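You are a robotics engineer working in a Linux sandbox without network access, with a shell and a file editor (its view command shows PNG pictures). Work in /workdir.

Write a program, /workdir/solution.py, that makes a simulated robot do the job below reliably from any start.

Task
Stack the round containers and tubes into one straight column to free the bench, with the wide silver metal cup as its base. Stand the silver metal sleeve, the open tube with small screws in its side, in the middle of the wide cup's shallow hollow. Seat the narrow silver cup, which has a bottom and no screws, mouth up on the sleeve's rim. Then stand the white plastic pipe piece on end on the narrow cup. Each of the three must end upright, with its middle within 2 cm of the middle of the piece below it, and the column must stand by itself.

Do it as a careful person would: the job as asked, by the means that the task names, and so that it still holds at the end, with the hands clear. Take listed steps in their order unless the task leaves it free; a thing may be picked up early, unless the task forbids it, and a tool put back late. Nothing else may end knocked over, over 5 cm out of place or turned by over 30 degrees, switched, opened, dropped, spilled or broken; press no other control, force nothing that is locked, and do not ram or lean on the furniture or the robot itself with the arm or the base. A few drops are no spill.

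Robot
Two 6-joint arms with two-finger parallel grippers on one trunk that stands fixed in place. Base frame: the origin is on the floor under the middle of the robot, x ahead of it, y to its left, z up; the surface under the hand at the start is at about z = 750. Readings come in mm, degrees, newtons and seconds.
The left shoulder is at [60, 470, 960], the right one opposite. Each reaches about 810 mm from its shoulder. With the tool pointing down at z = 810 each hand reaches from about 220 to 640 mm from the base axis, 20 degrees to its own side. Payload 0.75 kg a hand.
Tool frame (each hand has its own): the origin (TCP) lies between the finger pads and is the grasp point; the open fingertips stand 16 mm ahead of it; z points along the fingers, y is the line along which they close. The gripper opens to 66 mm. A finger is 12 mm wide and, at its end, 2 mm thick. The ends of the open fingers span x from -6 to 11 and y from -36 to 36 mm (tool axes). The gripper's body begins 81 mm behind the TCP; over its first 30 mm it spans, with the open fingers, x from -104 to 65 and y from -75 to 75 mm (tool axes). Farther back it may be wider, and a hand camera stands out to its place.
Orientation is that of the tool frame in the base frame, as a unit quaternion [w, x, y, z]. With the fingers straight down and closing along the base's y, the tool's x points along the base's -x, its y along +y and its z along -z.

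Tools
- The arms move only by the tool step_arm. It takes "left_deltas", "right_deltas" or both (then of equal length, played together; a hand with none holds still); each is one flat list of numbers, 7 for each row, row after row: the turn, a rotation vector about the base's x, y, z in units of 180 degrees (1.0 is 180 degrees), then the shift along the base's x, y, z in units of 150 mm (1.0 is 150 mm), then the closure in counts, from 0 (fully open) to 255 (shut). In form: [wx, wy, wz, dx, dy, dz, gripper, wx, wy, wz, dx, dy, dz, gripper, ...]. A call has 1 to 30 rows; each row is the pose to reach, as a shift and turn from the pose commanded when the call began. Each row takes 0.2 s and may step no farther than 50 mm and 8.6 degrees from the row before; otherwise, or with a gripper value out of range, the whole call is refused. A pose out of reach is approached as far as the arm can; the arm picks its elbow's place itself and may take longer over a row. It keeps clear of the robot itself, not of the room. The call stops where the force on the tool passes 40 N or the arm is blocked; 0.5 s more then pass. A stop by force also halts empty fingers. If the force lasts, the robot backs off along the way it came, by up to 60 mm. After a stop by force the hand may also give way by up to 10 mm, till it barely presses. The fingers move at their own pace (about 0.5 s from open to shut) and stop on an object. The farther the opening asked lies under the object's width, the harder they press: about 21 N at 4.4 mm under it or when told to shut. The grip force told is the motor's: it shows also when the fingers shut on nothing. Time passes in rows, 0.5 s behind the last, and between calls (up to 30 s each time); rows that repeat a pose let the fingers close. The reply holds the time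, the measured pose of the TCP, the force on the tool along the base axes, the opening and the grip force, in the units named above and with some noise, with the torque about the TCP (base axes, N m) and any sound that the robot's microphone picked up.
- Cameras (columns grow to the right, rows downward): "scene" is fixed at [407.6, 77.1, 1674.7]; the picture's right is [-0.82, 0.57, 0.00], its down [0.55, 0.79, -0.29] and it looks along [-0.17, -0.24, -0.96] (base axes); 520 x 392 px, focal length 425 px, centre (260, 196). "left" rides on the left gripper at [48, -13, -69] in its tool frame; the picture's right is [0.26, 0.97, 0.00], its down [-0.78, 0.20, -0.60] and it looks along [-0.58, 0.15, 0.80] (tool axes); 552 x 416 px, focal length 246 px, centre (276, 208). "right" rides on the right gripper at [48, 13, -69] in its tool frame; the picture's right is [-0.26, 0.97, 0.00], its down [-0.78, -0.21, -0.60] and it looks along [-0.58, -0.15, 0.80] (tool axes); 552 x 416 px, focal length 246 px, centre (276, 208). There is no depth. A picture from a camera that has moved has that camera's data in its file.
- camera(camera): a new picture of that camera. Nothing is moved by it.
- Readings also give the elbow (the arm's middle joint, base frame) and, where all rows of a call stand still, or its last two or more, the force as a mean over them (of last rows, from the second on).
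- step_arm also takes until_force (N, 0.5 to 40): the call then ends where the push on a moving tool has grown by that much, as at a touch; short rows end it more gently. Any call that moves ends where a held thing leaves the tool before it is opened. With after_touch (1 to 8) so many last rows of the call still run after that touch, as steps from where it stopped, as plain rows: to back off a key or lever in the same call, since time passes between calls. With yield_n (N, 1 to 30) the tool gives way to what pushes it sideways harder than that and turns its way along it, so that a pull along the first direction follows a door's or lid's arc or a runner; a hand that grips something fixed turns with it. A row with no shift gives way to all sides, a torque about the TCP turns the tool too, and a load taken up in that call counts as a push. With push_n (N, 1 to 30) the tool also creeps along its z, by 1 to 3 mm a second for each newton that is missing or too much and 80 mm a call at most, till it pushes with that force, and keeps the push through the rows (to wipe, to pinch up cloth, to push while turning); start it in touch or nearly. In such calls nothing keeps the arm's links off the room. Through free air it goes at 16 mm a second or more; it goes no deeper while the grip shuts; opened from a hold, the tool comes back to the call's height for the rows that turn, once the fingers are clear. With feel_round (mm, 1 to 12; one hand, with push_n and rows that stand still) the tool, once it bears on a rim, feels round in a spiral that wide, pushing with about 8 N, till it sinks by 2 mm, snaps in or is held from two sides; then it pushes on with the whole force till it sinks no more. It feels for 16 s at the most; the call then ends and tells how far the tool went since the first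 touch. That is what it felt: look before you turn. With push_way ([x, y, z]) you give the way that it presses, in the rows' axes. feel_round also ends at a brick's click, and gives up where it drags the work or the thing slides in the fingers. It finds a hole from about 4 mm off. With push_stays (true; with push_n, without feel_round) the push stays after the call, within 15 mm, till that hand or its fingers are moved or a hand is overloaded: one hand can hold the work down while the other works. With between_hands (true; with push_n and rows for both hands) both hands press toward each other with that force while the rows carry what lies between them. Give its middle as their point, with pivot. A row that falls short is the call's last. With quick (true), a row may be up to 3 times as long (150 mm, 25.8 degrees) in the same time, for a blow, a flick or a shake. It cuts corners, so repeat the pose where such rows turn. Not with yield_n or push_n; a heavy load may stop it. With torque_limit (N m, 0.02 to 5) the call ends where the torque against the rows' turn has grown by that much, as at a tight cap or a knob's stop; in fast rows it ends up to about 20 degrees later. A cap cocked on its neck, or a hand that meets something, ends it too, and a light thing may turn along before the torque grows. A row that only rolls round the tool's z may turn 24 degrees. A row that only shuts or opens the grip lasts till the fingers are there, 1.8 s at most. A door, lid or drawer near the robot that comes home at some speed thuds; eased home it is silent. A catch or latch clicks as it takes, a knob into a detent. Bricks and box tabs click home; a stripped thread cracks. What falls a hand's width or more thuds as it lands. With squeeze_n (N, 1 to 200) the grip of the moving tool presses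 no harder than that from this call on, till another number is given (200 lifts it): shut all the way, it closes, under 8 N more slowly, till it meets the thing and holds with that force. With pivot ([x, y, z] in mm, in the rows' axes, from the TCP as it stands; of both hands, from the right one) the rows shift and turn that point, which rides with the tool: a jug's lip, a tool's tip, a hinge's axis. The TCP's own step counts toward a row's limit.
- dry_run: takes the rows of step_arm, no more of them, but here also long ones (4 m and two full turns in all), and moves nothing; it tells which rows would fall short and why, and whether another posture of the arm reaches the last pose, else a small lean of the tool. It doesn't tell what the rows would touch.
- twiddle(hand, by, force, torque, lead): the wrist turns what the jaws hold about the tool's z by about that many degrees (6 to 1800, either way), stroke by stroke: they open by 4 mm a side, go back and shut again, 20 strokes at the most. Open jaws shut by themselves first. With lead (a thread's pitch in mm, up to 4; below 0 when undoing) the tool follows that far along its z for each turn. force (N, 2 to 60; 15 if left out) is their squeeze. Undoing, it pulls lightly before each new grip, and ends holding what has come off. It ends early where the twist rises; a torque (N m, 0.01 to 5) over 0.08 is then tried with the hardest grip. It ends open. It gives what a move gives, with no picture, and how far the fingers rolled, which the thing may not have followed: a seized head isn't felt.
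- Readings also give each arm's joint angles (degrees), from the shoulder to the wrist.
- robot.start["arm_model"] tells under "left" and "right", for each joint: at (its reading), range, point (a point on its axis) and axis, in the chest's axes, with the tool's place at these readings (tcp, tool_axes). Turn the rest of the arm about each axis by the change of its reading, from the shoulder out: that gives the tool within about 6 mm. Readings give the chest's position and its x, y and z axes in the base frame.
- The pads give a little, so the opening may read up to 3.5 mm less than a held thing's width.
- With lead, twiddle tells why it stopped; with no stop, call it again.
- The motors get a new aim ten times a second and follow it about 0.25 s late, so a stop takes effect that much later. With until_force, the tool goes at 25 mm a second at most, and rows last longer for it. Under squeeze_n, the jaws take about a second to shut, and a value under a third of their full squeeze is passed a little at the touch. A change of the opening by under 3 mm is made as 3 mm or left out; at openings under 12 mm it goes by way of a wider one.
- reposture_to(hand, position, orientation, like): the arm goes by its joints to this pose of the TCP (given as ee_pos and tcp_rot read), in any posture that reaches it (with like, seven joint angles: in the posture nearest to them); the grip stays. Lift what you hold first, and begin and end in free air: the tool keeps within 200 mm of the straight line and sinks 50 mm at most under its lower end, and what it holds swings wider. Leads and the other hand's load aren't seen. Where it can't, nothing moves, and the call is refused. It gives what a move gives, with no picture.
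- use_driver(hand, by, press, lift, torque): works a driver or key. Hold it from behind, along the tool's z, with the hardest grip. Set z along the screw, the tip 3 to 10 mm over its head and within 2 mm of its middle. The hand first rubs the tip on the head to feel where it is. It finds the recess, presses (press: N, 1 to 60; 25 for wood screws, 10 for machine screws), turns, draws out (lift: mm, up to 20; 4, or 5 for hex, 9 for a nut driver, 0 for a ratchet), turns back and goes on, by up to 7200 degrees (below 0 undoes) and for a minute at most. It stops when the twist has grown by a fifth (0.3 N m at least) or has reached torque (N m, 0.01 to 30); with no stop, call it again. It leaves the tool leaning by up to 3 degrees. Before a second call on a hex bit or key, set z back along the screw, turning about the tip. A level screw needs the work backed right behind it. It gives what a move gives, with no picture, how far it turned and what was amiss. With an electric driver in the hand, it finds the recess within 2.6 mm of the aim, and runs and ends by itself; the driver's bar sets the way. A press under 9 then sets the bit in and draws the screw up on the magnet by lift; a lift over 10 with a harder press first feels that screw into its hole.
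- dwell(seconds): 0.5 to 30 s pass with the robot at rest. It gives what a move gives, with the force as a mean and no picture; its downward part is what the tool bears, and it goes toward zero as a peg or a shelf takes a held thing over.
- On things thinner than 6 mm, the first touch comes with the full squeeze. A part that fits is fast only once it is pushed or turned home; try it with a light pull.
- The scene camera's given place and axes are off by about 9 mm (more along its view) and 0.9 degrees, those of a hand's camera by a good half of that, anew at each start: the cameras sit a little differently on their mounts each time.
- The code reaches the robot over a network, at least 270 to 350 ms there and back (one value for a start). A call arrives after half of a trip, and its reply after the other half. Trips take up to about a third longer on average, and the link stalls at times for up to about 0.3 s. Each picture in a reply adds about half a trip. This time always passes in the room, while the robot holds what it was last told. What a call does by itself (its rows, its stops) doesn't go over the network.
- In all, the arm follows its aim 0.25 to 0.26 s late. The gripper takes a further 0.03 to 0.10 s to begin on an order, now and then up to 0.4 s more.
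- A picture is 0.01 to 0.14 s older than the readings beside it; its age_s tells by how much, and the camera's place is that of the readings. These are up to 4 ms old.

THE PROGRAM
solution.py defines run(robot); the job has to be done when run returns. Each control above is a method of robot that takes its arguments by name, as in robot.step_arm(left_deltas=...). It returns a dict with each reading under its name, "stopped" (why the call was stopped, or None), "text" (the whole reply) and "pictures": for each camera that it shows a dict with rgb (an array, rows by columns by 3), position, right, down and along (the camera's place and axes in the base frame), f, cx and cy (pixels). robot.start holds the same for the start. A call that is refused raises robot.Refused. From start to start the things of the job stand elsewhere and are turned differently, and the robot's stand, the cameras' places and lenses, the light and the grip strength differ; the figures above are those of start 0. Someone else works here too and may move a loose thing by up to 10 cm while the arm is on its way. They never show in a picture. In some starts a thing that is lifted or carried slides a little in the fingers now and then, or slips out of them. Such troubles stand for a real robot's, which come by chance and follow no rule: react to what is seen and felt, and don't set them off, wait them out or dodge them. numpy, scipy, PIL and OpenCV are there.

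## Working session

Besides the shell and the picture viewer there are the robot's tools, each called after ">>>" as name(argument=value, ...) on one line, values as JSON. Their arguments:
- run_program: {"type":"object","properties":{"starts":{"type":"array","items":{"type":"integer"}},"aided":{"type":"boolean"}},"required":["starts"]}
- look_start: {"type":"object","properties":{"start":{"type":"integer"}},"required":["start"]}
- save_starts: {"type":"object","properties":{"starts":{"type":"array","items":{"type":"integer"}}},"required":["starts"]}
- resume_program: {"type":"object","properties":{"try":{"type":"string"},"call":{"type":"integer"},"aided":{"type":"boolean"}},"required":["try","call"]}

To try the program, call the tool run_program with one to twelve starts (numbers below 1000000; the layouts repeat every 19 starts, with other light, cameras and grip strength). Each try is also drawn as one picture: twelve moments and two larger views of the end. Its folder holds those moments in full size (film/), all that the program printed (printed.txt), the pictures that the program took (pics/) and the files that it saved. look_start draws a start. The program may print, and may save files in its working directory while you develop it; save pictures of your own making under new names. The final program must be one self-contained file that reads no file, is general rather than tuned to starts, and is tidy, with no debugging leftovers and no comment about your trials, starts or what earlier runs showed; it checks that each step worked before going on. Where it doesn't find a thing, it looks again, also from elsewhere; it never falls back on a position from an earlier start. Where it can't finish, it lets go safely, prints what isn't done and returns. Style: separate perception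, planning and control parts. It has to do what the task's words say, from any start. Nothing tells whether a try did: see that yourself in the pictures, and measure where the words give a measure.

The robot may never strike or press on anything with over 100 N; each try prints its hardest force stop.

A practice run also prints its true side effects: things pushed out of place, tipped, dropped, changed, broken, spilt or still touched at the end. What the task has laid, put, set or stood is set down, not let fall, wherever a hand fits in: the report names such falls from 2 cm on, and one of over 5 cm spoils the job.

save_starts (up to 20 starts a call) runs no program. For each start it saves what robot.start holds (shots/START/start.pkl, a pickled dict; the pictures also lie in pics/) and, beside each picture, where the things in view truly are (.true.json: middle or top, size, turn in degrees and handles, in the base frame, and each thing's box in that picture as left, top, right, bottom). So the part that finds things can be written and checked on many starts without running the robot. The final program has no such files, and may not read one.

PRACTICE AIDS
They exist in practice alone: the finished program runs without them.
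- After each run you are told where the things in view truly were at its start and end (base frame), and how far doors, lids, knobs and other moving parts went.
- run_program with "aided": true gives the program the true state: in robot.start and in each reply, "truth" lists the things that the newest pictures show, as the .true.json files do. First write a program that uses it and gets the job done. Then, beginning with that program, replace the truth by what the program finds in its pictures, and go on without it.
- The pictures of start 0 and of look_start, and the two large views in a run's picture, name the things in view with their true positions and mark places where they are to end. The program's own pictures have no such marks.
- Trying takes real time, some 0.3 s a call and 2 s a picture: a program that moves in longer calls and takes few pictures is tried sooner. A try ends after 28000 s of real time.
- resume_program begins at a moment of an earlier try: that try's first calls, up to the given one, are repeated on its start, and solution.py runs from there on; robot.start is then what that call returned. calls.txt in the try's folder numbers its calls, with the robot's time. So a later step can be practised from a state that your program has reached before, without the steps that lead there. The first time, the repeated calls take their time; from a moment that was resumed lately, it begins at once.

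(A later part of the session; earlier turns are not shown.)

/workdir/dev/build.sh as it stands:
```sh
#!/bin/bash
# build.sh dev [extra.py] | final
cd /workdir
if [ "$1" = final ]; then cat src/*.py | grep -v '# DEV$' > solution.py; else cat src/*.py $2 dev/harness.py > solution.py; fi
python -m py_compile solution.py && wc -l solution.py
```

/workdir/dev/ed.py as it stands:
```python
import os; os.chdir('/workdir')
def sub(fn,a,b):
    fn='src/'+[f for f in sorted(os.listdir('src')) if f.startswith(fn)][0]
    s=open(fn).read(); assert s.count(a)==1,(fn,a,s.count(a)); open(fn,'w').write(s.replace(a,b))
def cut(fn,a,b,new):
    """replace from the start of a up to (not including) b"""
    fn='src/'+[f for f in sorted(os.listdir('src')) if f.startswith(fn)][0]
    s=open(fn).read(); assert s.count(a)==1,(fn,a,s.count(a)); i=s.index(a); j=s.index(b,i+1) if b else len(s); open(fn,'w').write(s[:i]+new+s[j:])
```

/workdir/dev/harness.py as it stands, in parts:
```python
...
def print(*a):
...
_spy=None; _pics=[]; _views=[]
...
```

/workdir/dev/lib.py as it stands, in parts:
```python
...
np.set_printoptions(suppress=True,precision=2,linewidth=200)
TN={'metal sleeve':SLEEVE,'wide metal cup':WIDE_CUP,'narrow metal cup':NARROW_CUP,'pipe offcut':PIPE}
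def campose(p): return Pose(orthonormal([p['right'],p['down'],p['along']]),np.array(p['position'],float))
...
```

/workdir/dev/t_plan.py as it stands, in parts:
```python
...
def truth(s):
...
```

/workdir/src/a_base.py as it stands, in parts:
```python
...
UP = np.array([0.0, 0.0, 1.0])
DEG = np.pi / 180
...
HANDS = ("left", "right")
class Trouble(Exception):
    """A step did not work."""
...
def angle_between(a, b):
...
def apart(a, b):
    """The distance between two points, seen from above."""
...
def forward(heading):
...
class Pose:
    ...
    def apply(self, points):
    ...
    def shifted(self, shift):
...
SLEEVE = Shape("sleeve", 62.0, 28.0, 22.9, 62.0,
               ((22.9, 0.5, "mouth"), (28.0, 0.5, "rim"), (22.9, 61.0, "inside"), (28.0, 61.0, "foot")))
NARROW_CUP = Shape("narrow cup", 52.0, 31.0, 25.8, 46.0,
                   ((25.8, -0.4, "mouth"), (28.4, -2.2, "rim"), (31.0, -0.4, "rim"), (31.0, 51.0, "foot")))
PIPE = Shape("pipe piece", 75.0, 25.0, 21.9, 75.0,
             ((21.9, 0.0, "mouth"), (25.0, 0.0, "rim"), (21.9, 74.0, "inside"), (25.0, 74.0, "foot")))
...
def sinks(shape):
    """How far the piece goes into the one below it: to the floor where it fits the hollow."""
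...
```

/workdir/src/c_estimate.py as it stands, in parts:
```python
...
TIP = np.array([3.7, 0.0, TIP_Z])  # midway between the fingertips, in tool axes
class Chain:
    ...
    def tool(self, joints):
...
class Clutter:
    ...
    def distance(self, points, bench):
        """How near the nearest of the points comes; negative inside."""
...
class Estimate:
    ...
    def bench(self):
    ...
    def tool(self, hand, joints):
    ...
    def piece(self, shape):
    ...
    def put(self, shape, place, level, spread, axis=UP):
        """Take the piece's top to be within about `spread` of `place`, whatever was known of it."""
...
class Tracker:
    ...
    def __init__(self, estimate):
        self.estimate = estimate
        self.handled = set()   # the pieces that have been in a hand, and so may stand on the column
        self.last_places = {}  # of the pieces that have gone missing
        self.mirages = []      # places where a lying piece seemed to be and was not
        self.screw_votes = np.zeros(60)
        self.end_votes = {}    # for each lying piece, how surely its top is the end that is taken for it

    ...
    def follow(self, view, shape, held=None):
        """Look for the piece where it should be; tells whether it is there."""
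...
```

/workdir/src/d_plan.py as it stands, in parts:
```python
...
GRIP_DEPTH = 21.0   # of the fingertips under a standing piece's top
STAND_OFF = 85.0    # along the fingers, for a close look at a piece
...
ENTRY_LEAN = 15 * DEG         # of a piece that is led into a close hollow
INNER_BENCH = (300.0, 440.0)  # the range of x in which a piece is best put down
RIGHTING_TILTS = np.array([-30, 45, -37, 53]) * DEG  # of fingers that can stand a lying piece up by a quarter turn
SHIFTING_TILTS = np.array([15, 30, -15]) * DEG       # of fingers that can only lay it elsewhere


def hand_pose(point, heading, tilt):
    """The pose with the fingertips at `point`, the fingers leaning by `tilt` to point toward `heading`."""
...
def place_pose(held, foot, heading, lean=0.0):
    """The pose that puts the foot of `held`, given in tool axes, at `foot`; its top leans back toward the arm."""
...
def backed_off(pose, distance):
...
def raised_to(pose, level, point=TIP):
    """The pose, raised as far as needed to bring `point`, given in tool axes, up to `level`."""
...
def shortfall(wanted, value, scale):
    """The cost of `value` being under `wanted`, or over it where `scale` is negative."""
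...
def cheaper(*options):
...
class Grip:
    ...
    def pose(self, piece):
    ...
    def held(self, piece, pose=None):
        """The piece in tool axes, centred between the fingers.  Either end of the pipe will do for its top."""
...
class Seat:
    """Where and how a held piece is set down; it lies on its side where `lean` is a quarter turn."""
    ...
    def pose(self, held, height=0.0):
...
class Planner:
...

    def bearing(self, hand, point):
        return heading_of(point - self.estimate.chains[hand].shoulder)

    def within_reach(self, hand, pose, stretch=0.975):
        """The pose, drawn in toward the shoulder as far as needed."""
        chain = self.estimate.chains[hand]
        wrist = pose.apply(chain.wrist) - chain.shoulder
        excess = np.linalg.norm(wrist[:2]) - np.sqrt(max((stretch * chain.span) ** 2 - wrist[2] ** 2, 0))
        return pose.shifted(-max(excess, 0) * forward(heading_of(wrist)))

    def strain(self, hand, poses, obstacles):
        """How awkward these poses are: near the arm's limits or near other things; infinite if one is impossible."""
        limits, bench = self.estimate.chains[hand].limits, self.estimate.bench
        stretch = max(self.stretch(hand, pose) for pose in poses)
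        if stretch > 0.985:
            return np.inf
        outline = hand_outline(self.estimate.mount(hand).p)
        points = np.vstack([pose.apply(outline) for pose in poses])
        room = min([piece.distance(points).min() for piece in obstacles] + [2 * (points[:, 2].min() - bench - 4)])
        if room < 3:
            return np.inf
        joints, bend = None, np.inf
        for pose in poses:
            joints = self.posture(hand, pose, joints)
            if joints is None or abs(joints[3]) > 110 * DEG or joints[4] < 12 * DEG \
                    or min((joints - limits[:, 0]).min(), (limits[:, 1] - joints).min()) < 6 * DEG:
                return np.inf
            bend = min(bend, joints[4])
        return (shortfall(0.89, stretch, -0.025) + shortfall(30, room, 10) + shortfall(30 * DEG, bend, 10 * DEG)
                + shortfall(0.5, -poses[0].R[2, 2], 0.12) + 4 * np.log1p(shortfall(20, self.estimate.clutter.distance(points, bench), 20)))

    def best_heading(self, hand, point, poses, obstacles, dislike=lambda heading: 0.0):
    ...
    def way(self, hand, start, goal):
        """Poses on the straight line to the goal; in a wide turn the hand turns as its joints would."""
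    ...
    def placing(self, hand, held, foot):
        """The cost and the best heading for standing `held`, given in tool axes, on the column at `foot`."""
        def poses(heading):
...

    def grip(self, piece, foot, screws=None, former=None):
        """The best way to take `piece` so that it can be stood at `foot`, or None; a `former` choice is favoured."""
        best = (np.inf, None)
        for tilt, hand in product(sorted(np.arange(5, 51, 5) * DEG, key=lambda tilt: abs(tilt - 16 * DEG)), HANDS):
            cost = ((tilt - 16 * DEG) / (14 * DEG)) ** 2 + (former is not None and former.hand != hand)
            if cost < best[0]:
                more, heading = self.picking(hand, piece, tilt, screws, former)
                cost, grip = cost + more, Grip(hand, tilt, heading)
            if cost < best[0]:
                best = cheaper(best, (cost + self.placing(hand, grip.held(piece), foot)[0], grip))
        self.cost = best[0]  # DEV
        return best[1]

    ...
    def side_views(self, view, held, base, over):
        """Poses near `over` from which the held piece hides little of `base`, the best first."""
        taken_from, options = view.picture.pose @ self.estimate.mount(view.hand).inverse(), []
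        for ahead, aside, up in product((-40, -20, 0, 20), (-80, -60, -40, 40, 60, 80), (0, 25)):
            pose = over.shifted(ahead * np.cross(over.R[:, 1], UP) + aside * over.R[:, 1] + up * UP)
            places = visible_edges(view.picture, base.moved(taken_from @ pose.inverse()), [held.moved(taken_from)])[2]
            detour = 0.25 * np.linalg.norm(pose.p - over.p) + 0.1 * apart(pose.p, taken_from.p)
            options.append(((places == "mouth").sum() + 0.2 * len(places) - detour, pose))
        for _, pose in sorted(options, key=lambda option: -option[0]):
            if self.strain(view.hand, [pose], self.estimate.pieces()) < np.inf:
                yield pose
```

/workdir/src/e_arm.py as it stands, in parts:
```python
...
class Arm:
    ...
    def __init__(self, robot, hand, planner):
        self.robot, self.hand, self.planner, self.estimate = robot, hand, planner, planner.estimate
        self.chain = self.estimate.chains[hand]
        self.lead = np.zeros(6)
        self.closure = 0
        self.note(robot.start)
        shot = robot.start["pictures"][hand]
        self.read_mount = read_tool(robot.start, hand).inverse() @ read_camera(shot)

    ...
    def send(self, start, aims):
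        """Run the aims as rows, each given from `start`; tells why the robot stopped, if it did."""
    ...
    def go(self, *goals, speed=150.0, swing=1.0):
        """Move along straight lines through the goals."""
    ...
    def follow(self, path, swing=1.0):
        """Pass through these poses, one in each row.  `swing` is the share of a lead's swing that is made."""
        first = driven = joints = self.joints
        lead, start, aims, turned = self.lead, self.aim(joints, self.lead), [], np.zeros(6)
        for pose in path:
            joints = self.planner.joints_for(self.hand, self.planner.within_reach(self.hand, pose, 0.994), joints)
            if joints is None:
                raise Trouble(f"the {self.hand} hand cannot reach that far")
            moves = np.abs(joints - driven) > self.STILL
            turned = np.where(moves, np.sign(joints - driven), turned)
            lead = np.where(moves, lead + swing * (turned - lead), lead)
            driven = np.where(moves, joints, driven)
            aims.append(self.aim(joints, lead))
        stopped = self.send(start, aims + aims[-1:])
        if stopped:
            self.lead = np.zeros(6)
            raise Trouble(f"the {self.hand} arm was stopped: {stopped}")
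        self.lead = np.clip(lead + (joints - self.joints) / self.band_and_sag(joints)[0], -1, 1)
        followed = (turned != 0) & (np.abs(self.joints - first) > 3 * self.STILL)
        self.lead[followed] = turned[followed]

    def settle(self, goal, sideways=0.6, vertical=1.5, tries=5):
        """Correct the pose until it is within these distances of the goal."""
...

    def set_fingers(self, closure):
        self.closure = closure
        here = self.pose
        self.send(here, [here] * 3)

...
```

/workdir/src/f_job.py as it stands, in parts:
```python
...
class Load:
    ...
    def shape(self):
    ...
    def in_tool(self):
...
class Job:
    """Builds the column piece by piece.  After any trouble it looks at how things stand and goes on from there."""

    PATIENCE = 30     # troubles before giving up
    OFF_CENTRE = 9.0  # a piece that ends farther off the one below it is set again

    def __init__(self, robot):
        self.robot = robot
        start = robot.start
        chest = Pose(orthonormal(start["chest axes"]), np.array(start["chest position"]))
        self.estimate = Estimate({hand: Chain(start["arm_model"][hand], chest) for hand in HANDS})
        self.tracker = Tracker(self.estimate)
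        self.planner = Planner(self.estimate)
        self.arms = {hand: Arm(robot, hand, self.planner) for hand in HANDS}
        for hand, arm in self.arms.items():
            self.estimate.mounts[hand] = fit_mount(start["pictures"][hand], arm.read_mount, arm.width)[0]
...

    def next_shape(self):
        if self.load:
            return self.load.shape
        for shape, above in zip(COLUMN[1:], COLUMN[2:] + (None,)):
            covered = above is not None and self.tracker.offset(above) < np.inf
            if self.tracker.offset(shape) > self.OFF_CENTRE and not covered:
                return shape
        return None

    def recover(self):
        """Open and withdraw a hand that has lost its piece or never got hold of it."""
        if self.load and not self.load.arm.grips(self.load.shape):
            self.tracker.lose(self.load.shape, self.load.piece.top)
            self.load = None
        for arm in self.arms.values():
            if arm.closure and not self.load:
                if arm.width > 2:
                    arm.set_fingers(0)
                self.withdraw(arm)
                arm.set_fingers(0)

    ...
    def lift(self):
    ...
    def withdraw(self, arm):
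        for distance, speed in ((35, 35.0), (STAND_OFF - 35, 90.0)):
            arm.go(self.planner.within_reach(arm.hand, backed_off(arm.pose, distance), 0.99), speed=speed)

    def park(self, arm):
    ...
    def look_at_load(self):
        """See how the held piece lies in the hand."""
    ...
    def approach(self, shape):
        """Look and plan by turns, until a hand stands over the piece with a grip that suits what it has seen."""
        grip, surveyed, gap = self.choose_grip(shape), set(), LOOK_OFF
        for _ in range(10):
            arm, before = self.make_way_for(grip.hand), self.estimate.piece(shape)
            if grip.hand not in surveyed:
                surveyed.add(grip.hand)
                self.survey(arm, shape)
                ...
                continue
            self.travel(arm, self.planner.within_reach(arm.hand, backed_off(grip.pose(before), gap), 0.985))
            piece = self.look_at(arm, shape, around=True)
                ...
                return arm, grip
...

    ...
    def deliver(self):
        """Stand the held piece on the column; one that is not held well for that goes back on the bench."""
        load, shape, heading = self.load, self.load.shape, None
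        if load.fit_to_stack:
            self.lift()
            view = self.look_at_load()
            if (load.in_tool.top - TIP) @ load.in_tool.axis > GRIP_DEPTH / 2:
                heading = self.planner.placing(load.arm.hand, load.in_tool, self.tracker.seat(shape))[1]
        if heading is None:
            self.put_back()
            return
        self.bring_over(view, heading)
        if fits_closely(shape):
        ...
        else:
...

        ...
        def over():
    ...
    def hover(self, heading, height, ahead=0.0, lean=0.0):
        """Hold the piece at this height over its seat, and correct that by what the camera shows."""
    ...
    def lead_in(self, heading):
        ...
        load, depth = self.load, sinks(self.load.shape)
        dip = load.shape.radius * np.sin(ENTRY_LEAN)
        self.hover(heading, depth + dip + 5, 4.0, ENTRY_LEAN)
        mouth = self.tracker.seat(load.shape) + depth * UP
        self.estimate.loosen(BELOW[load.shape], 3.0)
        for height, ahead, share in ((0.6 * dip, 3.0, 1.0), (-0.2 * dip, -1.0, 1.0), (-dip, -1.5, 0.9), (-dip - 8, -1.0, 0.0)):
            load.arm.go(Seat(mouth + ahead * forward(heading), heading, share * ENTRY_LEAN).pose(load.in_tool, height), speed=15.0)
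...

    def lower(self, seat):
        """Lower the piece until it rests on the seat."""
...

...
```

```bash
cd /workdir && export OMP_NUM_THREADS=1 OPENBLAS_NUM_THREADS=1; cat > /tmp/e1.py <<'EOF'
exec(open('/workdir/dev/ed.py').read())
sub('d','''SHIFTING_TILTS =''','''EASY_STRETCH = 0.92  # of an arm; beyond it the joints' friction alone can read as a force that stops the arm
RELAY_COST = 8.0     # of putting a piece down for the other hand
SHIFTING_TILTS =''')
sub('d','''EASY_STRETCH = 0.92  # of an arm; beyond it the joints' friction alone can read as a force that stops the arm
RELAY_COST = 8.0     # of putting a piece down for the other hand
SHIFTING_TILTS = np.array([15, 30, -15]) * DEG       # of fingers that can only lay it elsewhere
''','''SHIFTING_TILTS = np.array([15, 30, -15]) * DEG       # of fingers that can only lay it elsewhere
EASY_STRETCH = 0.92  # of an arm; beyond it the joints' friction alone may read as a force that stops the arm
RELAY_COST = 8.0     # of putting a piece down for the other hand to take
''')
sub('d','''        self.estimate = estimate

    # ---- what an arm''','''        self.estimate = estimate
        self.stretch_limits = dict.fromkeys(HANDS, 0.975)

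    # ---- what an arm''')
sub('d','''    def bearing(self, hand, point):''','''    def overreach(self, hand, poses):
        """The cost of the arm's stretch at these poses."""
        stretch = max(self.stretch(hand, pose) for pose in poses)
        if stretch > self.stretch_limits[hand]:
            return np.inf
        return shortfall(EASY_STRETCH - 0.03, stretch, -0.025) + shortfall(EASY_STRETCH, stretch, -0.01)

    def bearing(self, hand, point):''')
sub('d','''    def within_reach(self, hand, pose, stretch=0.975):
        """The pose, drawn in toward the shoulder as far as needed."""
        chain = self.estimate.chains[hand]
''','''    def within_reach(self, hand, pose, stretch=None):
        """The pose, drawn in toward the shoulder as far as needed."""
        chain, stretch = self.estimate.chains[hand], stretch or min(EASY_STRETCH, self.stretch_limits[hand])
''')
sub('d','''        stretch = max(self.stretch(hand, pose) for pose in poses)
        if stretch > 0.985:
            return np.inf
        outline =''','''        overreach = self.overreach(hand, poses)
        if overreach == np.inf:
            return np.inf
        outline =''')
sub('d','''        return (shortfall(0.89, stretch, -0.025) + shortfall(30, room, 10) + shortfall(30 * DEG, bend, 10 * DEG)
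                + shortfall(0.5, -poses[0].R[2, 2], 0.12) + 4 * np.log1p(shortfall(20, self.estimate.clutter.distance(points, bench), 20)))
''','''        crowding = shortfall(30, room, 10) + 4 * np.log1p(shortfall(20, self.estimate.clutter.distance(points, bench), 20))
        return overreach + crowding + shortfall(30 * DEG, bend, 10 * DEG) + shortfall(0.5, -poses[0].R[2, 2], 0.12)
''')
sub('d','''    def grip(self, piece, foot, screws=None, former=None):''','''    def relay(self, hand, origin, foot):
        """The cost of leaving a piece for the other hand, and where; that helps only across the middle of the bench."""
        side = np.sign(self.estimate.chains[hand].shoulder[1])
        if side * origin[1] > 60 and side * foot[1] < 0:
            return RELAY_COST, np.array([INNER_BENCH[0], -50 * side, origin[2]])
        return np.inf, origin

    def grip(self, piece, foot, screws=None, former=None):''')
sub('d','''                best = cheaper(best, (cost + self.placing(hand, grip.held(piece), foot)[0], grip))
''','''                more, _ = cheaper(self.placing(hand, grip.held(piece), foot), self.relay(hand, piece.middle, foot))
                best = cheaper(best, (cost + more, grip))
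''')
sub('d','''product((-40, -20, 0, 20), (-80, -60, -40, 40, 60, 80), (0, 25)):''','''product((-60, -40, -20, 0, 20), (-80, -60, -40, 40, 60, 80), (0, 25)):''')
sub('d','''            detour = 0.25 * np.linalg.norm(pose.p - over.p) + 0.1 * apart(pose.p, taken_from.p)
            options.append(((places == "mouth").sum() + 0.2 * len(places) - detour, pose))
''','''            effort = 0.25 * np.linalg.norm(pose.p - over.p) + 0.1 * apart(pose.p, taken_from.p) + 6 * self.overreach(view.hand, [pose])
            options.append(((places == "mouth").sum() + 0.2 * len(places) - effort, pose))
''')
sub('f','''self.planner.within_reach(arm.hand, backed_off(grip.pose(before), gap), 0.985)''','''self.planner.within_reach(arm.hand, backed_off(grip.pose(before), gap))''')
sub('f','''        for distance, speed in ((35, 35.0), (STAND_OFF - 35, 90.0)):
            arm.go(self.planner.within_reach(arm.hand, backed_off(arm.pose, distance), 0.99), speed=speed)
''','''        arm.go(backed_off(arm.pose, 35), speed=35.0)
        arm.go(self.planner.within_reach(arm.hand, backed_off(arm.pose, STAND_OFF - 35)), speed=90.0)
''')
sub('f','''    def next_shape(self):
        if self.load:
            return self.load.shape
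        for shape''','''    def next_shape(self):
        return self.load.shape if self.load else self.lowest_missing()

    def lowest_missing(self):
        """The lowest piece that does not yet stand where it belongs."""
        for shape''')
sub('f','''        load, shape, heading = self.load, self.load.shape, None
        if load.fit_to_stack:
            self.lift()
            view = self.look_at_load()
            if (load.in_tool.top - TIP) @ load.in_tool.axis > GRIP_DEPTH / 2:
                heading = self.planner.placing(load.arm.hand, load.in_tool, self.tracker.seat(shape))[1]
''','''        load, shape, heading = self.load, self.load.shape, None
        if load.fit_to_stack and shape is self.lowest_missing():
            self.lift()
            view, foot = self.look_at_load(), self.tracker.seat(shape)
            if (load.in_tool.top - TIP) @ load.in_tool.axis > GRIP_DEPTH / 2:
                cost, heading = self.planner.placing(load.arm.hand, load.in_tool, foot)
                relay_cost, halfway = self.planner.relay(load.arm.hand, load.origin, foot)
                if relay_cost < cost:
                    load.origin, heading = halfway, None
''')
cut('f','''        for height, ahead, share in ((0.6 * dip''','''    def lower(self''','''        for height, ahead, share in self.ENTRY:
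            seat = Seat(mouth + ahead * forward(heading), heading, share * ENTRY_LEAN)
            load.arm.go(seat.pose(load.in_tool, height), speed=15.0)
            print("   entry", height, load.piece.foot - mouth)  # DEV
            if load.piece.foot[2] - mouth[2] > height + 4:
                raise Trouble(f"the {load.shape.name} caught on the rim")

''')
sub('f','''    OFF_CENTRE = 9.0  # a piece that ends farther off the one below it is set again
''','''    OFF_CENTRE = 9.0  # a piece that ends farther off the one below it is set again
    # The way of a foot into a close mouth, as (height over the mouth, shift away from the arm, share of the lean).
    ENTRY = ((4.0, 3.0, 1.0), (-0.5, -1.5, 1.0), (-3.8, -3.0, 0.5), (-7.5, -3.5, 0.0), (-17.0, -2.5, 0.0))
''')
sub('f','''        dip = load.shape.radius * np.sin(ENTRY_LEAN)
        self.hover(heading, depth + dip + 5, 4.0, ENTRY_LEAN)''','''        self.hover(heading, depth + load.shape.radius * np.sin(ENTRY_LEAN) + 5, 4.0, ENTRY_LEAN)''')
EOF
python /tmp/e1.py && python dev/t_plan.py | cut -c1-170
cat > dev/x_entry.py <<'EOF'

def _lead(self, heading):
    load=self.load; arm=load.arm; depth=sinks(PIPE); fw=forward(heading); sd=np.cross(UP,fw)
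    def tr():
        p=_spy.truth['pipe offcut'];c=_spy.truth['narrow metal cup']
        return np.array(p['centre'])-c['centre'],np.array(c['centre']),c['tilt']
    Job.lead_in=_lead0
    for ex,ey,ez in ((0,0,0),(0,2,0),(0,-2,0),(2,0,0),(-2,0,0),(0,0,2),(0,0,-2),(1.5,1.5,1.5),(1.5,-1.5,-1.5)):
        L=ENTRY_LEAN; rs=25*np.sin(L)
        try: self.hover(heading, depth+5+rs, 4.0, L)
        except Trouble as t: print('X hover',t); arm.go(arm.pose.shifted(15*UP)); continue
        mouth=self.tracker.seat(PIPE)+depth*UP; off=ex*fw+ey*sd+ez*UP; c0=tr()[1]
        out=[]; ok=True; mt=0
        if ex or ey: arm.settle(place_pose(load.in_tool,mouth+off+(5+rs)*UP+4*fw,heading,L),0.7,1.5,3)
        for height,ahead,share in self.ENTRY:
            arm.go(place_pose(load.in_tool,mouth+off+height*UP+ahead*fw,heading,share*L),speed=15.0)
            f=load.piece.foot-mouth-off; out.append('%.0f,%.0f,%.0f'%(f@fw-ahead,f@sd,f[2]-height)); mt=max(mt,tr()[2])
            if f[2]>height+4: ok=False; break
        a0=load.in_tool.axis
        try: self.look_at_load()
        except Trouble as t: print('X',t)
        d,c,tilt=tr()
        print('X',(ex,ey,ez),'IN' if ok else 'no',' '.join(out),'dz',d[2]-63.5,'cup %.0f,%.0f'%((c-c0)@fw,(c-c0)@sd),'t',mt,'piv %.0f'%(angle_between(a0,load.in_tool.axis)/DEG))
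        if ok:
            s=self.estimate.piece(SLEEVE).top; arm.go(place_pose(load.in_tool,np.r_[s[:2],mouth[2]-14],heading),speed=15.)
            self.estimate.put(NARROW_CUP,load.piece.foot,150.,2)
        else: self.estimate.put(NARROW_CUP,mouth,150.,3)
        arm.go(raised_to(arm.pose,mouth[2]+14,load.in_tool.foot),speed=25.)
    _lead0(self,heading)
_lead0=Job.lead_in; Job.lead_in=_lead
EOF
dev/build.sh dev dev/x_entry.py
```

```text
 0 W[314. -79.] | r t10 h   8,  47 c 0.5 s0.51,0.752 | l t25 h  -6, -55 c 1.3 s0.64,0.890 | l t30 h -42, -55 c 1.6 s0.83,0.900  0.9s 17
 1 W[401. -62.] | r t15 h  60,  40 c 1.0 s0.56,0.827 | l t30 h -69, -57 c 2.2 s0.72,0.902 | r t30 h  65,  30 c 2.1 s0.90,0.797  0.9s 17
 2 W[471.  69.] | r t40 h  79,  53 c 5.5 s0.51,0.919 | l t15 h -29, -44 c 0.3 s0.67,0.898 | l t25 h -38, -34 c 0.8 s0.70,0.882  1.0s 17
 3 W[422. -20.] | r t20 h  88,  41 c 1.4 s0.54,0.870 | l t25 h -78, -54 c 1.7 s0.60,0.895 | l t30 h -17, -44 c 2.2 s0.66,0.907  1.0s 17
 4 W[289. -33.] | r t10 h  34,  52 c 0.5 s0.55,0.795 | l t15 h -34, -56 c 0.4 s0.64,0.866 | l t20 h -40, -56 c 0.5 s0.81,0.879  0.5s 17
 5 W[ 327. -122.] | r t15 h  34,  42 c 0.2 s0.65,0.680 | l t35 h -20, -66 c 2.8 s0.79,0.903 | r t10 h  37,  42 c 0.8 s0.89,0.768  0.8s 17
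 6 W[480. -50.] | r t20 h  28,  45 c 0.3 s0.71,0.895 | l t40 h-104, -51 c 8.6 s0.88,0.907 | r t30 h  58,  25 c 1.9 s0.90,0.891  1.0s 17
 7 W[336. -51.] | r t10 h  38,  47 c 0.5 s0.60,0.808 | l t20 h -52, -52 c 0.7 s0.73,0.895 | l t25 h -11, -62 c 1.6 s0.56,0.904  0.6s 17
 8 W[249. -40.] | l t25 h -69, -60 c 1.4 s0.89,0.788 | l t15 h -34, -60 c 0.4 s0.69,0.852 | l t15 h -40, -60 c 0.4 s0.83,0.895  0.8s 17
 9 W[497. -16.] | r t30 h  77,  46 c 2.2 s0.65,0.895 | l t35 h  -9, -48 c 3.3 s0.55,0.910 | r t35 h  22,  36 c 3.7 s0.73,0.910  1.5s 17
10 W[454.  35.] | r t35 h  -7,  42 c 2.6 s0.44,0.888 | l t20 h -24, -38 c 0.8 s0.58,0.890 | l t25 h -51, -48 c 0.9 s0.83,0.899  0.9s 17
11 W[490. -73.] | r t20 h  20,  33 c 0.3 s0.69,0.883 | r t30 h  57,  33 c 1.5 s0.89,0.831 | r t25 h  19,  43 c 1.0 s0.67,0.897  0.6s 17
12 W[336. -17.] | r t15 h  75,  49 c 1.2 s0.61,0.824 | l t20 h -47, -50 c 0.6 s0.89,0.848 | l t20 h -61, -50 c 0.6 s0.67,0.890  0.7s 17
13 W[ 382. -120.] | r t10 h  36,  37 c 0.5 s0.50,0.767 | r t30 h  36,  27 c 3.2 s0.90,0.666 | r t20 h  19,  37 c 1.2 s0.84,0.764  1.0s 17
14 W[340. -55.] | r t15 h  60,  46 c 1.0 s0.77,0.777 | l t20 h -30, -62 c 1.0 s0.66,0.902 | l t25 h -36, -62 c 1.5 s0.75,0.912  0.6s 17
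15 W[447. -95.] | r t10 h  48,  34 c 0.5 s0.52,0.867 | l t45 h -74, -56 c 6.0 s0.75,0.909 | r t20 h  53,  34 c 0.4 s0.86,0.858  0.9s 17
1977 solution.pyTraceback (most recent call last):
  File "/workdir/dev/t_plan.py", line 31, in <module>
    pk=g.pose(pc); held=g.held(pc); h2=P.placing(g.hand,held,seat)[1]; pl=place_pose(held,seat,h2)
                                                                          ~~~~~~~~~~^^^^^^^^^^^^^^
  File "/workdir/src/d_plan.py", line 27, in place_pose
    rotation = turn(heading * UP) @ turn([0, -lean, 0]) @ np.array([ahead, np.cross(held.axis, ahead), held.axis])
                    ~~~~~~~~^~~~
TypeError: unsupported operand type(s) for *: 'NoneType' and 'float'
```

```bash
cd /workdir && export OMP_NUM_THREADS=1 OPENBLAS_NUM_THREADS=1; cat > /tmp/e2.py <<'EOF'
exec(open('/workdir/dev/ed.py').read())
sub('e','''        self.closure = 0
''','''        self.closure = 0
        self.stopped = False
''')
sub('e','''        stopped = self.send(start, aims + aims[-1:])
        if stopped:
            self.lead = np.zeros(6)
            raise Trouble(f"the {self.hand} arm was stopped: {stopped}")
''','''        self.stopped = self.send(start, aims + aims[-1:])
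        if self.stopped:
            self.lead = np.zeros(6)
            raise Trouble(f"the {self.hand} arm was stopped ({self.stopped})")
''')
sub('e','''        self.stopped = False
''','''        self.stopped = None
''')
sub('e','''    def set_fingers(self''','''    def ease(self):
        """Draw in an arm that was stopped while stretched out, and keep it shorter from then on.  It goes up and
        down again, as the friction of shoulder and elbow cancels in the force reading where both turn the same way."""
        stretch, limits = self.planner.stretch(self.hand, self.pose), self.planner.stretch_limits
        if self.stopped and stretch > EASY_STRETCH - 0.01:
            limits[self.hand] = min(limits[self.hand], stretch - 0.015)
            turns = np.vstack([np.linspace((0, 0), (-12, -1), 10), np.linspace((-12, -1), (-11, 15), 10)]) * DEG
            wrists = [self.estimate.tool(self.hand, self.joints + np.r_[0, pair, 0, 0, 0]).apply(self.chain.wrist) for pair in turns]
            self.follow([self.pose.shifted(wrist - wrists[0]) for wrist in wrists])

    def set_fingers(self''')
sub('f','''        for arm in self.arms.values():
            if arm.closure and not self.load:
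''','''        for arm in self.arms.values():
            arm.ease()
            if arm.closure and not self.load:
''')
EOF
python /tmp/e2.py
cat > dev/x_ease.py <<'EOF'

_work=Job.work
def _work2(self):
    arm=self.arms['left']; P=self.planner
    for s in (0.93,0.95,0.97):
        far=hand_pose(np.array([760.,200,1030]),-20*DEG,15*DEG)
        try:
            arm.go(P.within_reach('left',far,0.85),speed=150.); arm.go(P.within_reach('left',far,s),speed=60.); f=arm.force
            arm.go(P.within_reach('left',far,0.85),speed=60.); print('X ok',s,f)
        except Trouble as t:
            p=arm.pose.p; print('X stop',s,'%.3f'%P.stretch('left',arm.pose))
            try: arm.ease(); print('X eased %.3f'%P.stretch('left',arm.pose),arm.pose.p-p,arm.force)
            except Trouble as t: print('X ease failed',t)
    P.stretch_limits['left']=0.975
    _work(self)
Job.work=_work2
EOF
cat dev/x_entry.py dev/x_ease.py > /tmp/x.py; dev/build.sh dev /tmp/x.py
```

```text
2005 solution.py
```

>>> run_program(starts=[3,7], aided=true)

```text
start 3: the program ran to its end; ended at 504 s after 250 calls; force stops 0; side effects: none; picture: runs/019_start3/film.png
truly, at the start (base frame, mm): metal sleeve middle [306.0, -192.0, 781.0], turned 38.0 degrees; wide metal cup middle [422.0, -20.0, 783.0], turned -119.0 degrees; narrow metal cup middle [394.0, 213.0, 776.0], turned 177.0 degrees; pipe offcut middle [385.0, 116.0, 787.0], turned -57.0 degrees; rear set screw middle [284.0, -164.0, 790.0], turned to 0.0 degrees (shut 0.0, open 360.0); trimmed brush middle [586.0, -134.0, 869.0], turned 21.0 degrees; trimmed brush middle [585.0, -135.0, 835.0], turned -16.0 degrees; trimmed brush middle [586.0, -137.0, 801.0], turned -53.0 degrees; rough brush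 middle [596.0, -319.0, 911.0], turned 60.0 degrees; rough brush middle [594.0, -320.0, 865.0], turned 10.0 degrees; trimmed brush middle [585.0, -138.0, 767.0], turned -90.0 degrees; rough brush middle [592.0, -321.0, 819.0], turned -40.0 degrees; clamp screw middle [722.0, -287.0, 1052.0], turned to 180.0 degrees (shut 0.0, open 180.0); rough brush middle [589.0, -322.0, 773.0], turned -90.0 degrees
truly, at the end (base frame, mm): metal sleeve middle [421.0, -19.0, 817.0], turned -10.0 degrees; wide metal cup middle [422.0, -20.0, 783.0], turned -119.0 degrees; narrow metal cup middle [420.0, -20.0, 874.0], turned -167.0 degrees; pipe offcut middle [421.0, -20.0, 891.0], turned -82.0 degrees; rough brush middle [596.0, -319.0, 911.0], turned 60.0 degrees; rough brush middle [594.0, -320.0, 865.0], turned 10.0 degrees; cardboard sheet middle [520.0, 473.0, 752.0], turned -90.0 degrees; rough brush middle [592.0, -321.0, 819.0], turned -40.0 degrees; rough brush middle [589.0, -322.0, 773.0], turned -90.0 degrees
truly, parts that move: rear set screw turns from 0 (shut) to 360 (open) degrees: 0 at the start, 0 to 0 on the way, 0 at the end; clamp screw turns from 0 (shut) to 180 (open) degrees: 180 at the start, 180 to 180 on the way, 180 at the end; tare key slides from 0 (shut) to 2 (open) mm: -0 at the start, -0 to -0 on the way, -0 at the end; front set screw turns from 0 (shut) to 360 (open) degrees: 0 at the start, 0 to 0 on the way, 0 at the end
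X ok 0.93 [-25.2   9.  -11.1]
X ok 0.95 [-27.5   9.7 -13.1]
X ok 0.97 [-30.4  11.5 -12.5]
Looking again: the narrow cup is not where it was.
X (0, 0, 0) IN 1,0,1 0,0,-0 -2,-1,-1 -0,-0,-1 1,-0,-0 dz -16.5 cup -1,-1 t 0 piv 0
X (0, 2, 0) IN 2,-0,3 1,-0,-0 -2,-0,-1 -0,-0,1 1,-0,1 dz -15.5 cup -4,1 t 0 piv 0
[135] TRUTH moved narrow metal cup [420.0, -17.0, 874.0] [422.0, -21.0, 874.0] tilt 0
X (0, -2, 0) IN 0,1,1 1,-0,0 -2,-0,-1 1,0,-0 0,1,0 dz -16.5 cup -2,-2 t 0 piv 0
X (2, 0, 0) IN 0,-2,2 -0,2,-1 -1,1,-1 -0,-0,0 1,-1,2 dz -14.5 cup -1,-1 t 0 piv 0
[176] TRUTH moved narrow metal cup [421.0, -21.0, 874.0] [418.0, -18.0, 874.0] tilt 0
X (-2, 0, 0) IN 0,0,3 1,-0,-1 -2,-1,-1 0,0,0 1,0,2 dz -14.5 cup -4,0 t 0 piv 0
[189] TRUTH moved narrow metal cup [421.0, -20.0, 874.0] [418.0, -17.0, 874.0] tilt 0
X (0, 0, 2) IN -1,0,1 1,-1,3 -2,1,-1 0,0,-0 1,-0,-0 dz -14.5 cup -2,-1 t 0 piv 0
X (0, 0, -2) no 1,-1,4 dz 5.5 cup 0,0 t 0 piv 0
X (1.5, 1.5, 1.5) IN 0,0,1 1,-1,-1 -1,-1,0 -1,1,1 1,-0,2 dz -13.5 cup -1,2 t 0 piv 0
[224] TRUTH moved narrow metal cup [421.0, -20.0, 874.0] [417.0, -18.0, 874.0] tilt 0
X (1.5, -1.5, -1.5) IN 2,0,2 1,1,-1 -3,-1,0 0,-1,-0 1,-0,1 dz -16.5 cup -2,-2 t 0 piv 0
The sleeve stands 1 mm from the middle of the wide cup.
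The narrow cup stands 2 mm from the middle of the sleeve.
The pipe piece stands 0 mm from the middle of the narrow cup.
calls 250 clock 503.6 cpu 39

start 7: the program ran to its end; ended at 530 s after 263 calls; force stops 0; side effects: none; picture: runs/019_start7/film.png
truly, at the start (base frame, mm): metal sleeve middle [369.0, -231.0, 781.0], turned 166.0 degrees; wide metal cup middle [336.0, -51.0, 783.0], turned 100.0 degrees; narrow metal cup middle [437.0, 130.0, 776.0], turned 22.0 degrees; pipe offcut middle [311.0, 160.0, 787.0], turned -27.0 degrees; trimmed brush middle [586.0, -134.0, 869.0], turned 21.0 degrees; trimmed brush middle [585.0, -135.0, 835.0], turned -16.0 degrees; rough brush middle [596.0, -319.0, 911.0], turned 60.0 degrees; trimmed brush middle [586.0, -137.0, 801.0], turned -53.0 degrees; rough brush middle [594.0, -320.0, 865.0], turned 10.0 degrees; trimmed brush middle [585.0, -138.0, 767.0], turned -90.0 degrees; rough brush middle [592.0, -321.0, 819.0], turned -40.0 degrees; rough brush middle [589.0, -322.0, 773.0], turned -90.0 degrees
truly, at the end (base frame, mm): metal sleeve middle [337.0, -50.0, 817.0], turned -174.0 degrees; wide metal cup middle [336.0, -51.0, 783.0], turned 100.0 degrees; narrow metal cup middle [337.0, -53.0, 874.0], turned 23.0 degrees; pipe offcut middle [337.0, -53.0, 891.0], turned -66.0 degrees; rough brush middle [596.0, -319.0, 911.0], turned 60.0 degrees; rough brush middle [594.0, -320.0, 865.0], turned 10.0 degrees; cardboard sheet middle [520.0, 473.0, 752.0], turned -90.0 degrees; rough brush middle [592.0, -321.0, 819.0], turned -40.0 degrees
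truly, parts that move: tare key slides from 0 (shut) to 2 (open) mm: -0 at the start, -0 to -0 on the way, -0 at the end; front set screw turns from 0 (shut) to 360 (open) degrees: 0 at the start, 0 to 0 on the way, 0 at the end; rear set screw turns from 0 (shut) to 360 (open) degrees: 0 at the start, 0 to 0 on the way, 0 at the end
X ok 0.93 [-24.7   8.6  -9.7]
X ok 0.95 [-28.5  10.2 -12.7]
X ok 0.97 [-27.7  10.6 -13.6]
[115] TRUTH moved narrow metal cup [338.0, -51.0, 874.0] [335.0, -48.0, 874.0] tilt 0
X (0, 0, 0) IN 1,1,1 1,1,1 -2,-1,-1 -0,1,-0 1,0,1 dz -15.5 cup -1,0 t 0 piv 0
[128] TRUTH moved narrow metal cup [336.0, -51.0, 874.0] [336.0, -46.0, 874.0] tilt 0
X (0, 2, 0) IN -1,2,0 1,-1,1 -1,1,1 1,-0,-1 0,1,1 dz -15.5 cup -2,2 t 0 piv 0
X (0, -2, 0) IN 0,0,2 1,1,-1 -0,-2,2 0,2,-1 -0,0,1 dz -15.5 cup -2,-2 t 0 piv 0
X (2, 0, 0) IN 1,-0,1 0,-1,-2 -0,1,1 -1,1,1 1,-1,-0 dz -16.5 cup 0,0 t 0 piv 0
[173] TRUTH moved narrow metal cup [333.0, -51.0, 874.0] [335.0, -45.0, 874.0] tilt 0
X (-2, 0, 0) IN 1,2,2 2,-3,-1 -1,2,2 0,-1,-0 0,-1,2 dz -14.5 cup -4,-0 t 0 piv 0
[189] TRUTH moved narrow metal cup [339.0, -51.0, 874.0] [338.0, -46.0, 874.0] tilt 0
X (0, 0, 2) IN 0,-1,0 2,1,0 -1,2,-0 -0,-1,0 -2,0,1 dz -13.5 cup -4,0 t 0 piv 0
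X (0, 0, -2) IN 0,-1,2 2,0,0 -0,0,-0 -1,0,-0 -2,0,-1 dz -19.5 cup -4,0 t 0 piv 0
[210] TRUTH moved narrow metal cup [337.0, -48.0, 874.0] [338.0, -53.0, 874.0] tilt 0
X (1.5, 1.5, 1.5) IN 1,-1,1 1,-0,-1 -1,-0,1 -1,0,0 -0,-0,-3 dz -17.5 cup -1,2 t 0 piv 0
X (1.5, -1.5, -1.5) IN -0,-2,0 -1,-0,0 0,1,-0 1,0,1 0,-1,-0 dz -18.5 cup -1,-2 t 0 piv 0
[252] TRUTH moved narrow metal cup [336.0, -52.0, 874.0] [334.0, -48.0, 874.0] tilt 0
[255] TRUTH moved narrow metal cup [334.0, -49.0, 874.0] [337.0, -53.0, 874.0] tilt 0
The sleeve stands 1 mm from the middle of the wide cup.
The narrow cup stands 1 mm from the middle of the sleeve.
The pipe piece stands 1 mm from the middle of the narrow cup.
calls 263 clock 530.2 cpu 36
```

```bash
cd /workdir && export OMP_NUM_THREADS=1 OPENBLAS_NUM_THREADS=1; cat > /tmp/e3.py <<'EOF'
exec(open('/workdir/dev/ed.py').read())
cut('f','''            load.arm.go(seat.pose(load.in_tool, height), speed=15.0)
            print("   entry"''','''    def lower(self''','''            for _ in range(2):
                load.arm.go(seat.pose(load.in_tool, height), speed=15.0)
                print("   entry", height, load.piece.foot - mouth)  # DEV
                if load.piece.foot[2] - mouth[2] < height + 3.5:
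                    break
            else:
                raise Trouble(f"the {load.shape.name} caught on the rim")

''')
EOF
python /tmp/e3.py; sed -i 's/h2=P.placing(g.hand,held,seat)\[1\]; pl=/h2=P.placing(g.hand,held,seat)[1] or 0; pl=/' dev/t_plan.py; python dev/t_plan.py | tail -3 | cut -c1-170; dev/build.sh dev; cp -r src dev/src_v3
```

```text
16 W[456. -99.] | r t15 h  50,  33 c 0.3 s0.62,0.844 | l t10 h -30,   0 c 8.6 s0.67,1.142 | l t10 h -38,   0 c 8.3 s0.53,1.175  1.0s 17
17 W[447. -27.] | r t20 h   4,  39 c 1.3 s0.71,0.887 | l t30 h-103, -52 c 4.1 s0.86,0.899 | l t40 h -15, -32 c 3.9 s0.56,0.894  1.3s 17
18 W[300. -28.] | r t15 h  44,  51 c 0.4 s0.59,0.781 | l t15 h -17, -54 c 0.8 s0.52,0.866 | l t20 h -41, -54 c 0.5 s0.65,0.879  0.6s 17
1962 solution.py
```

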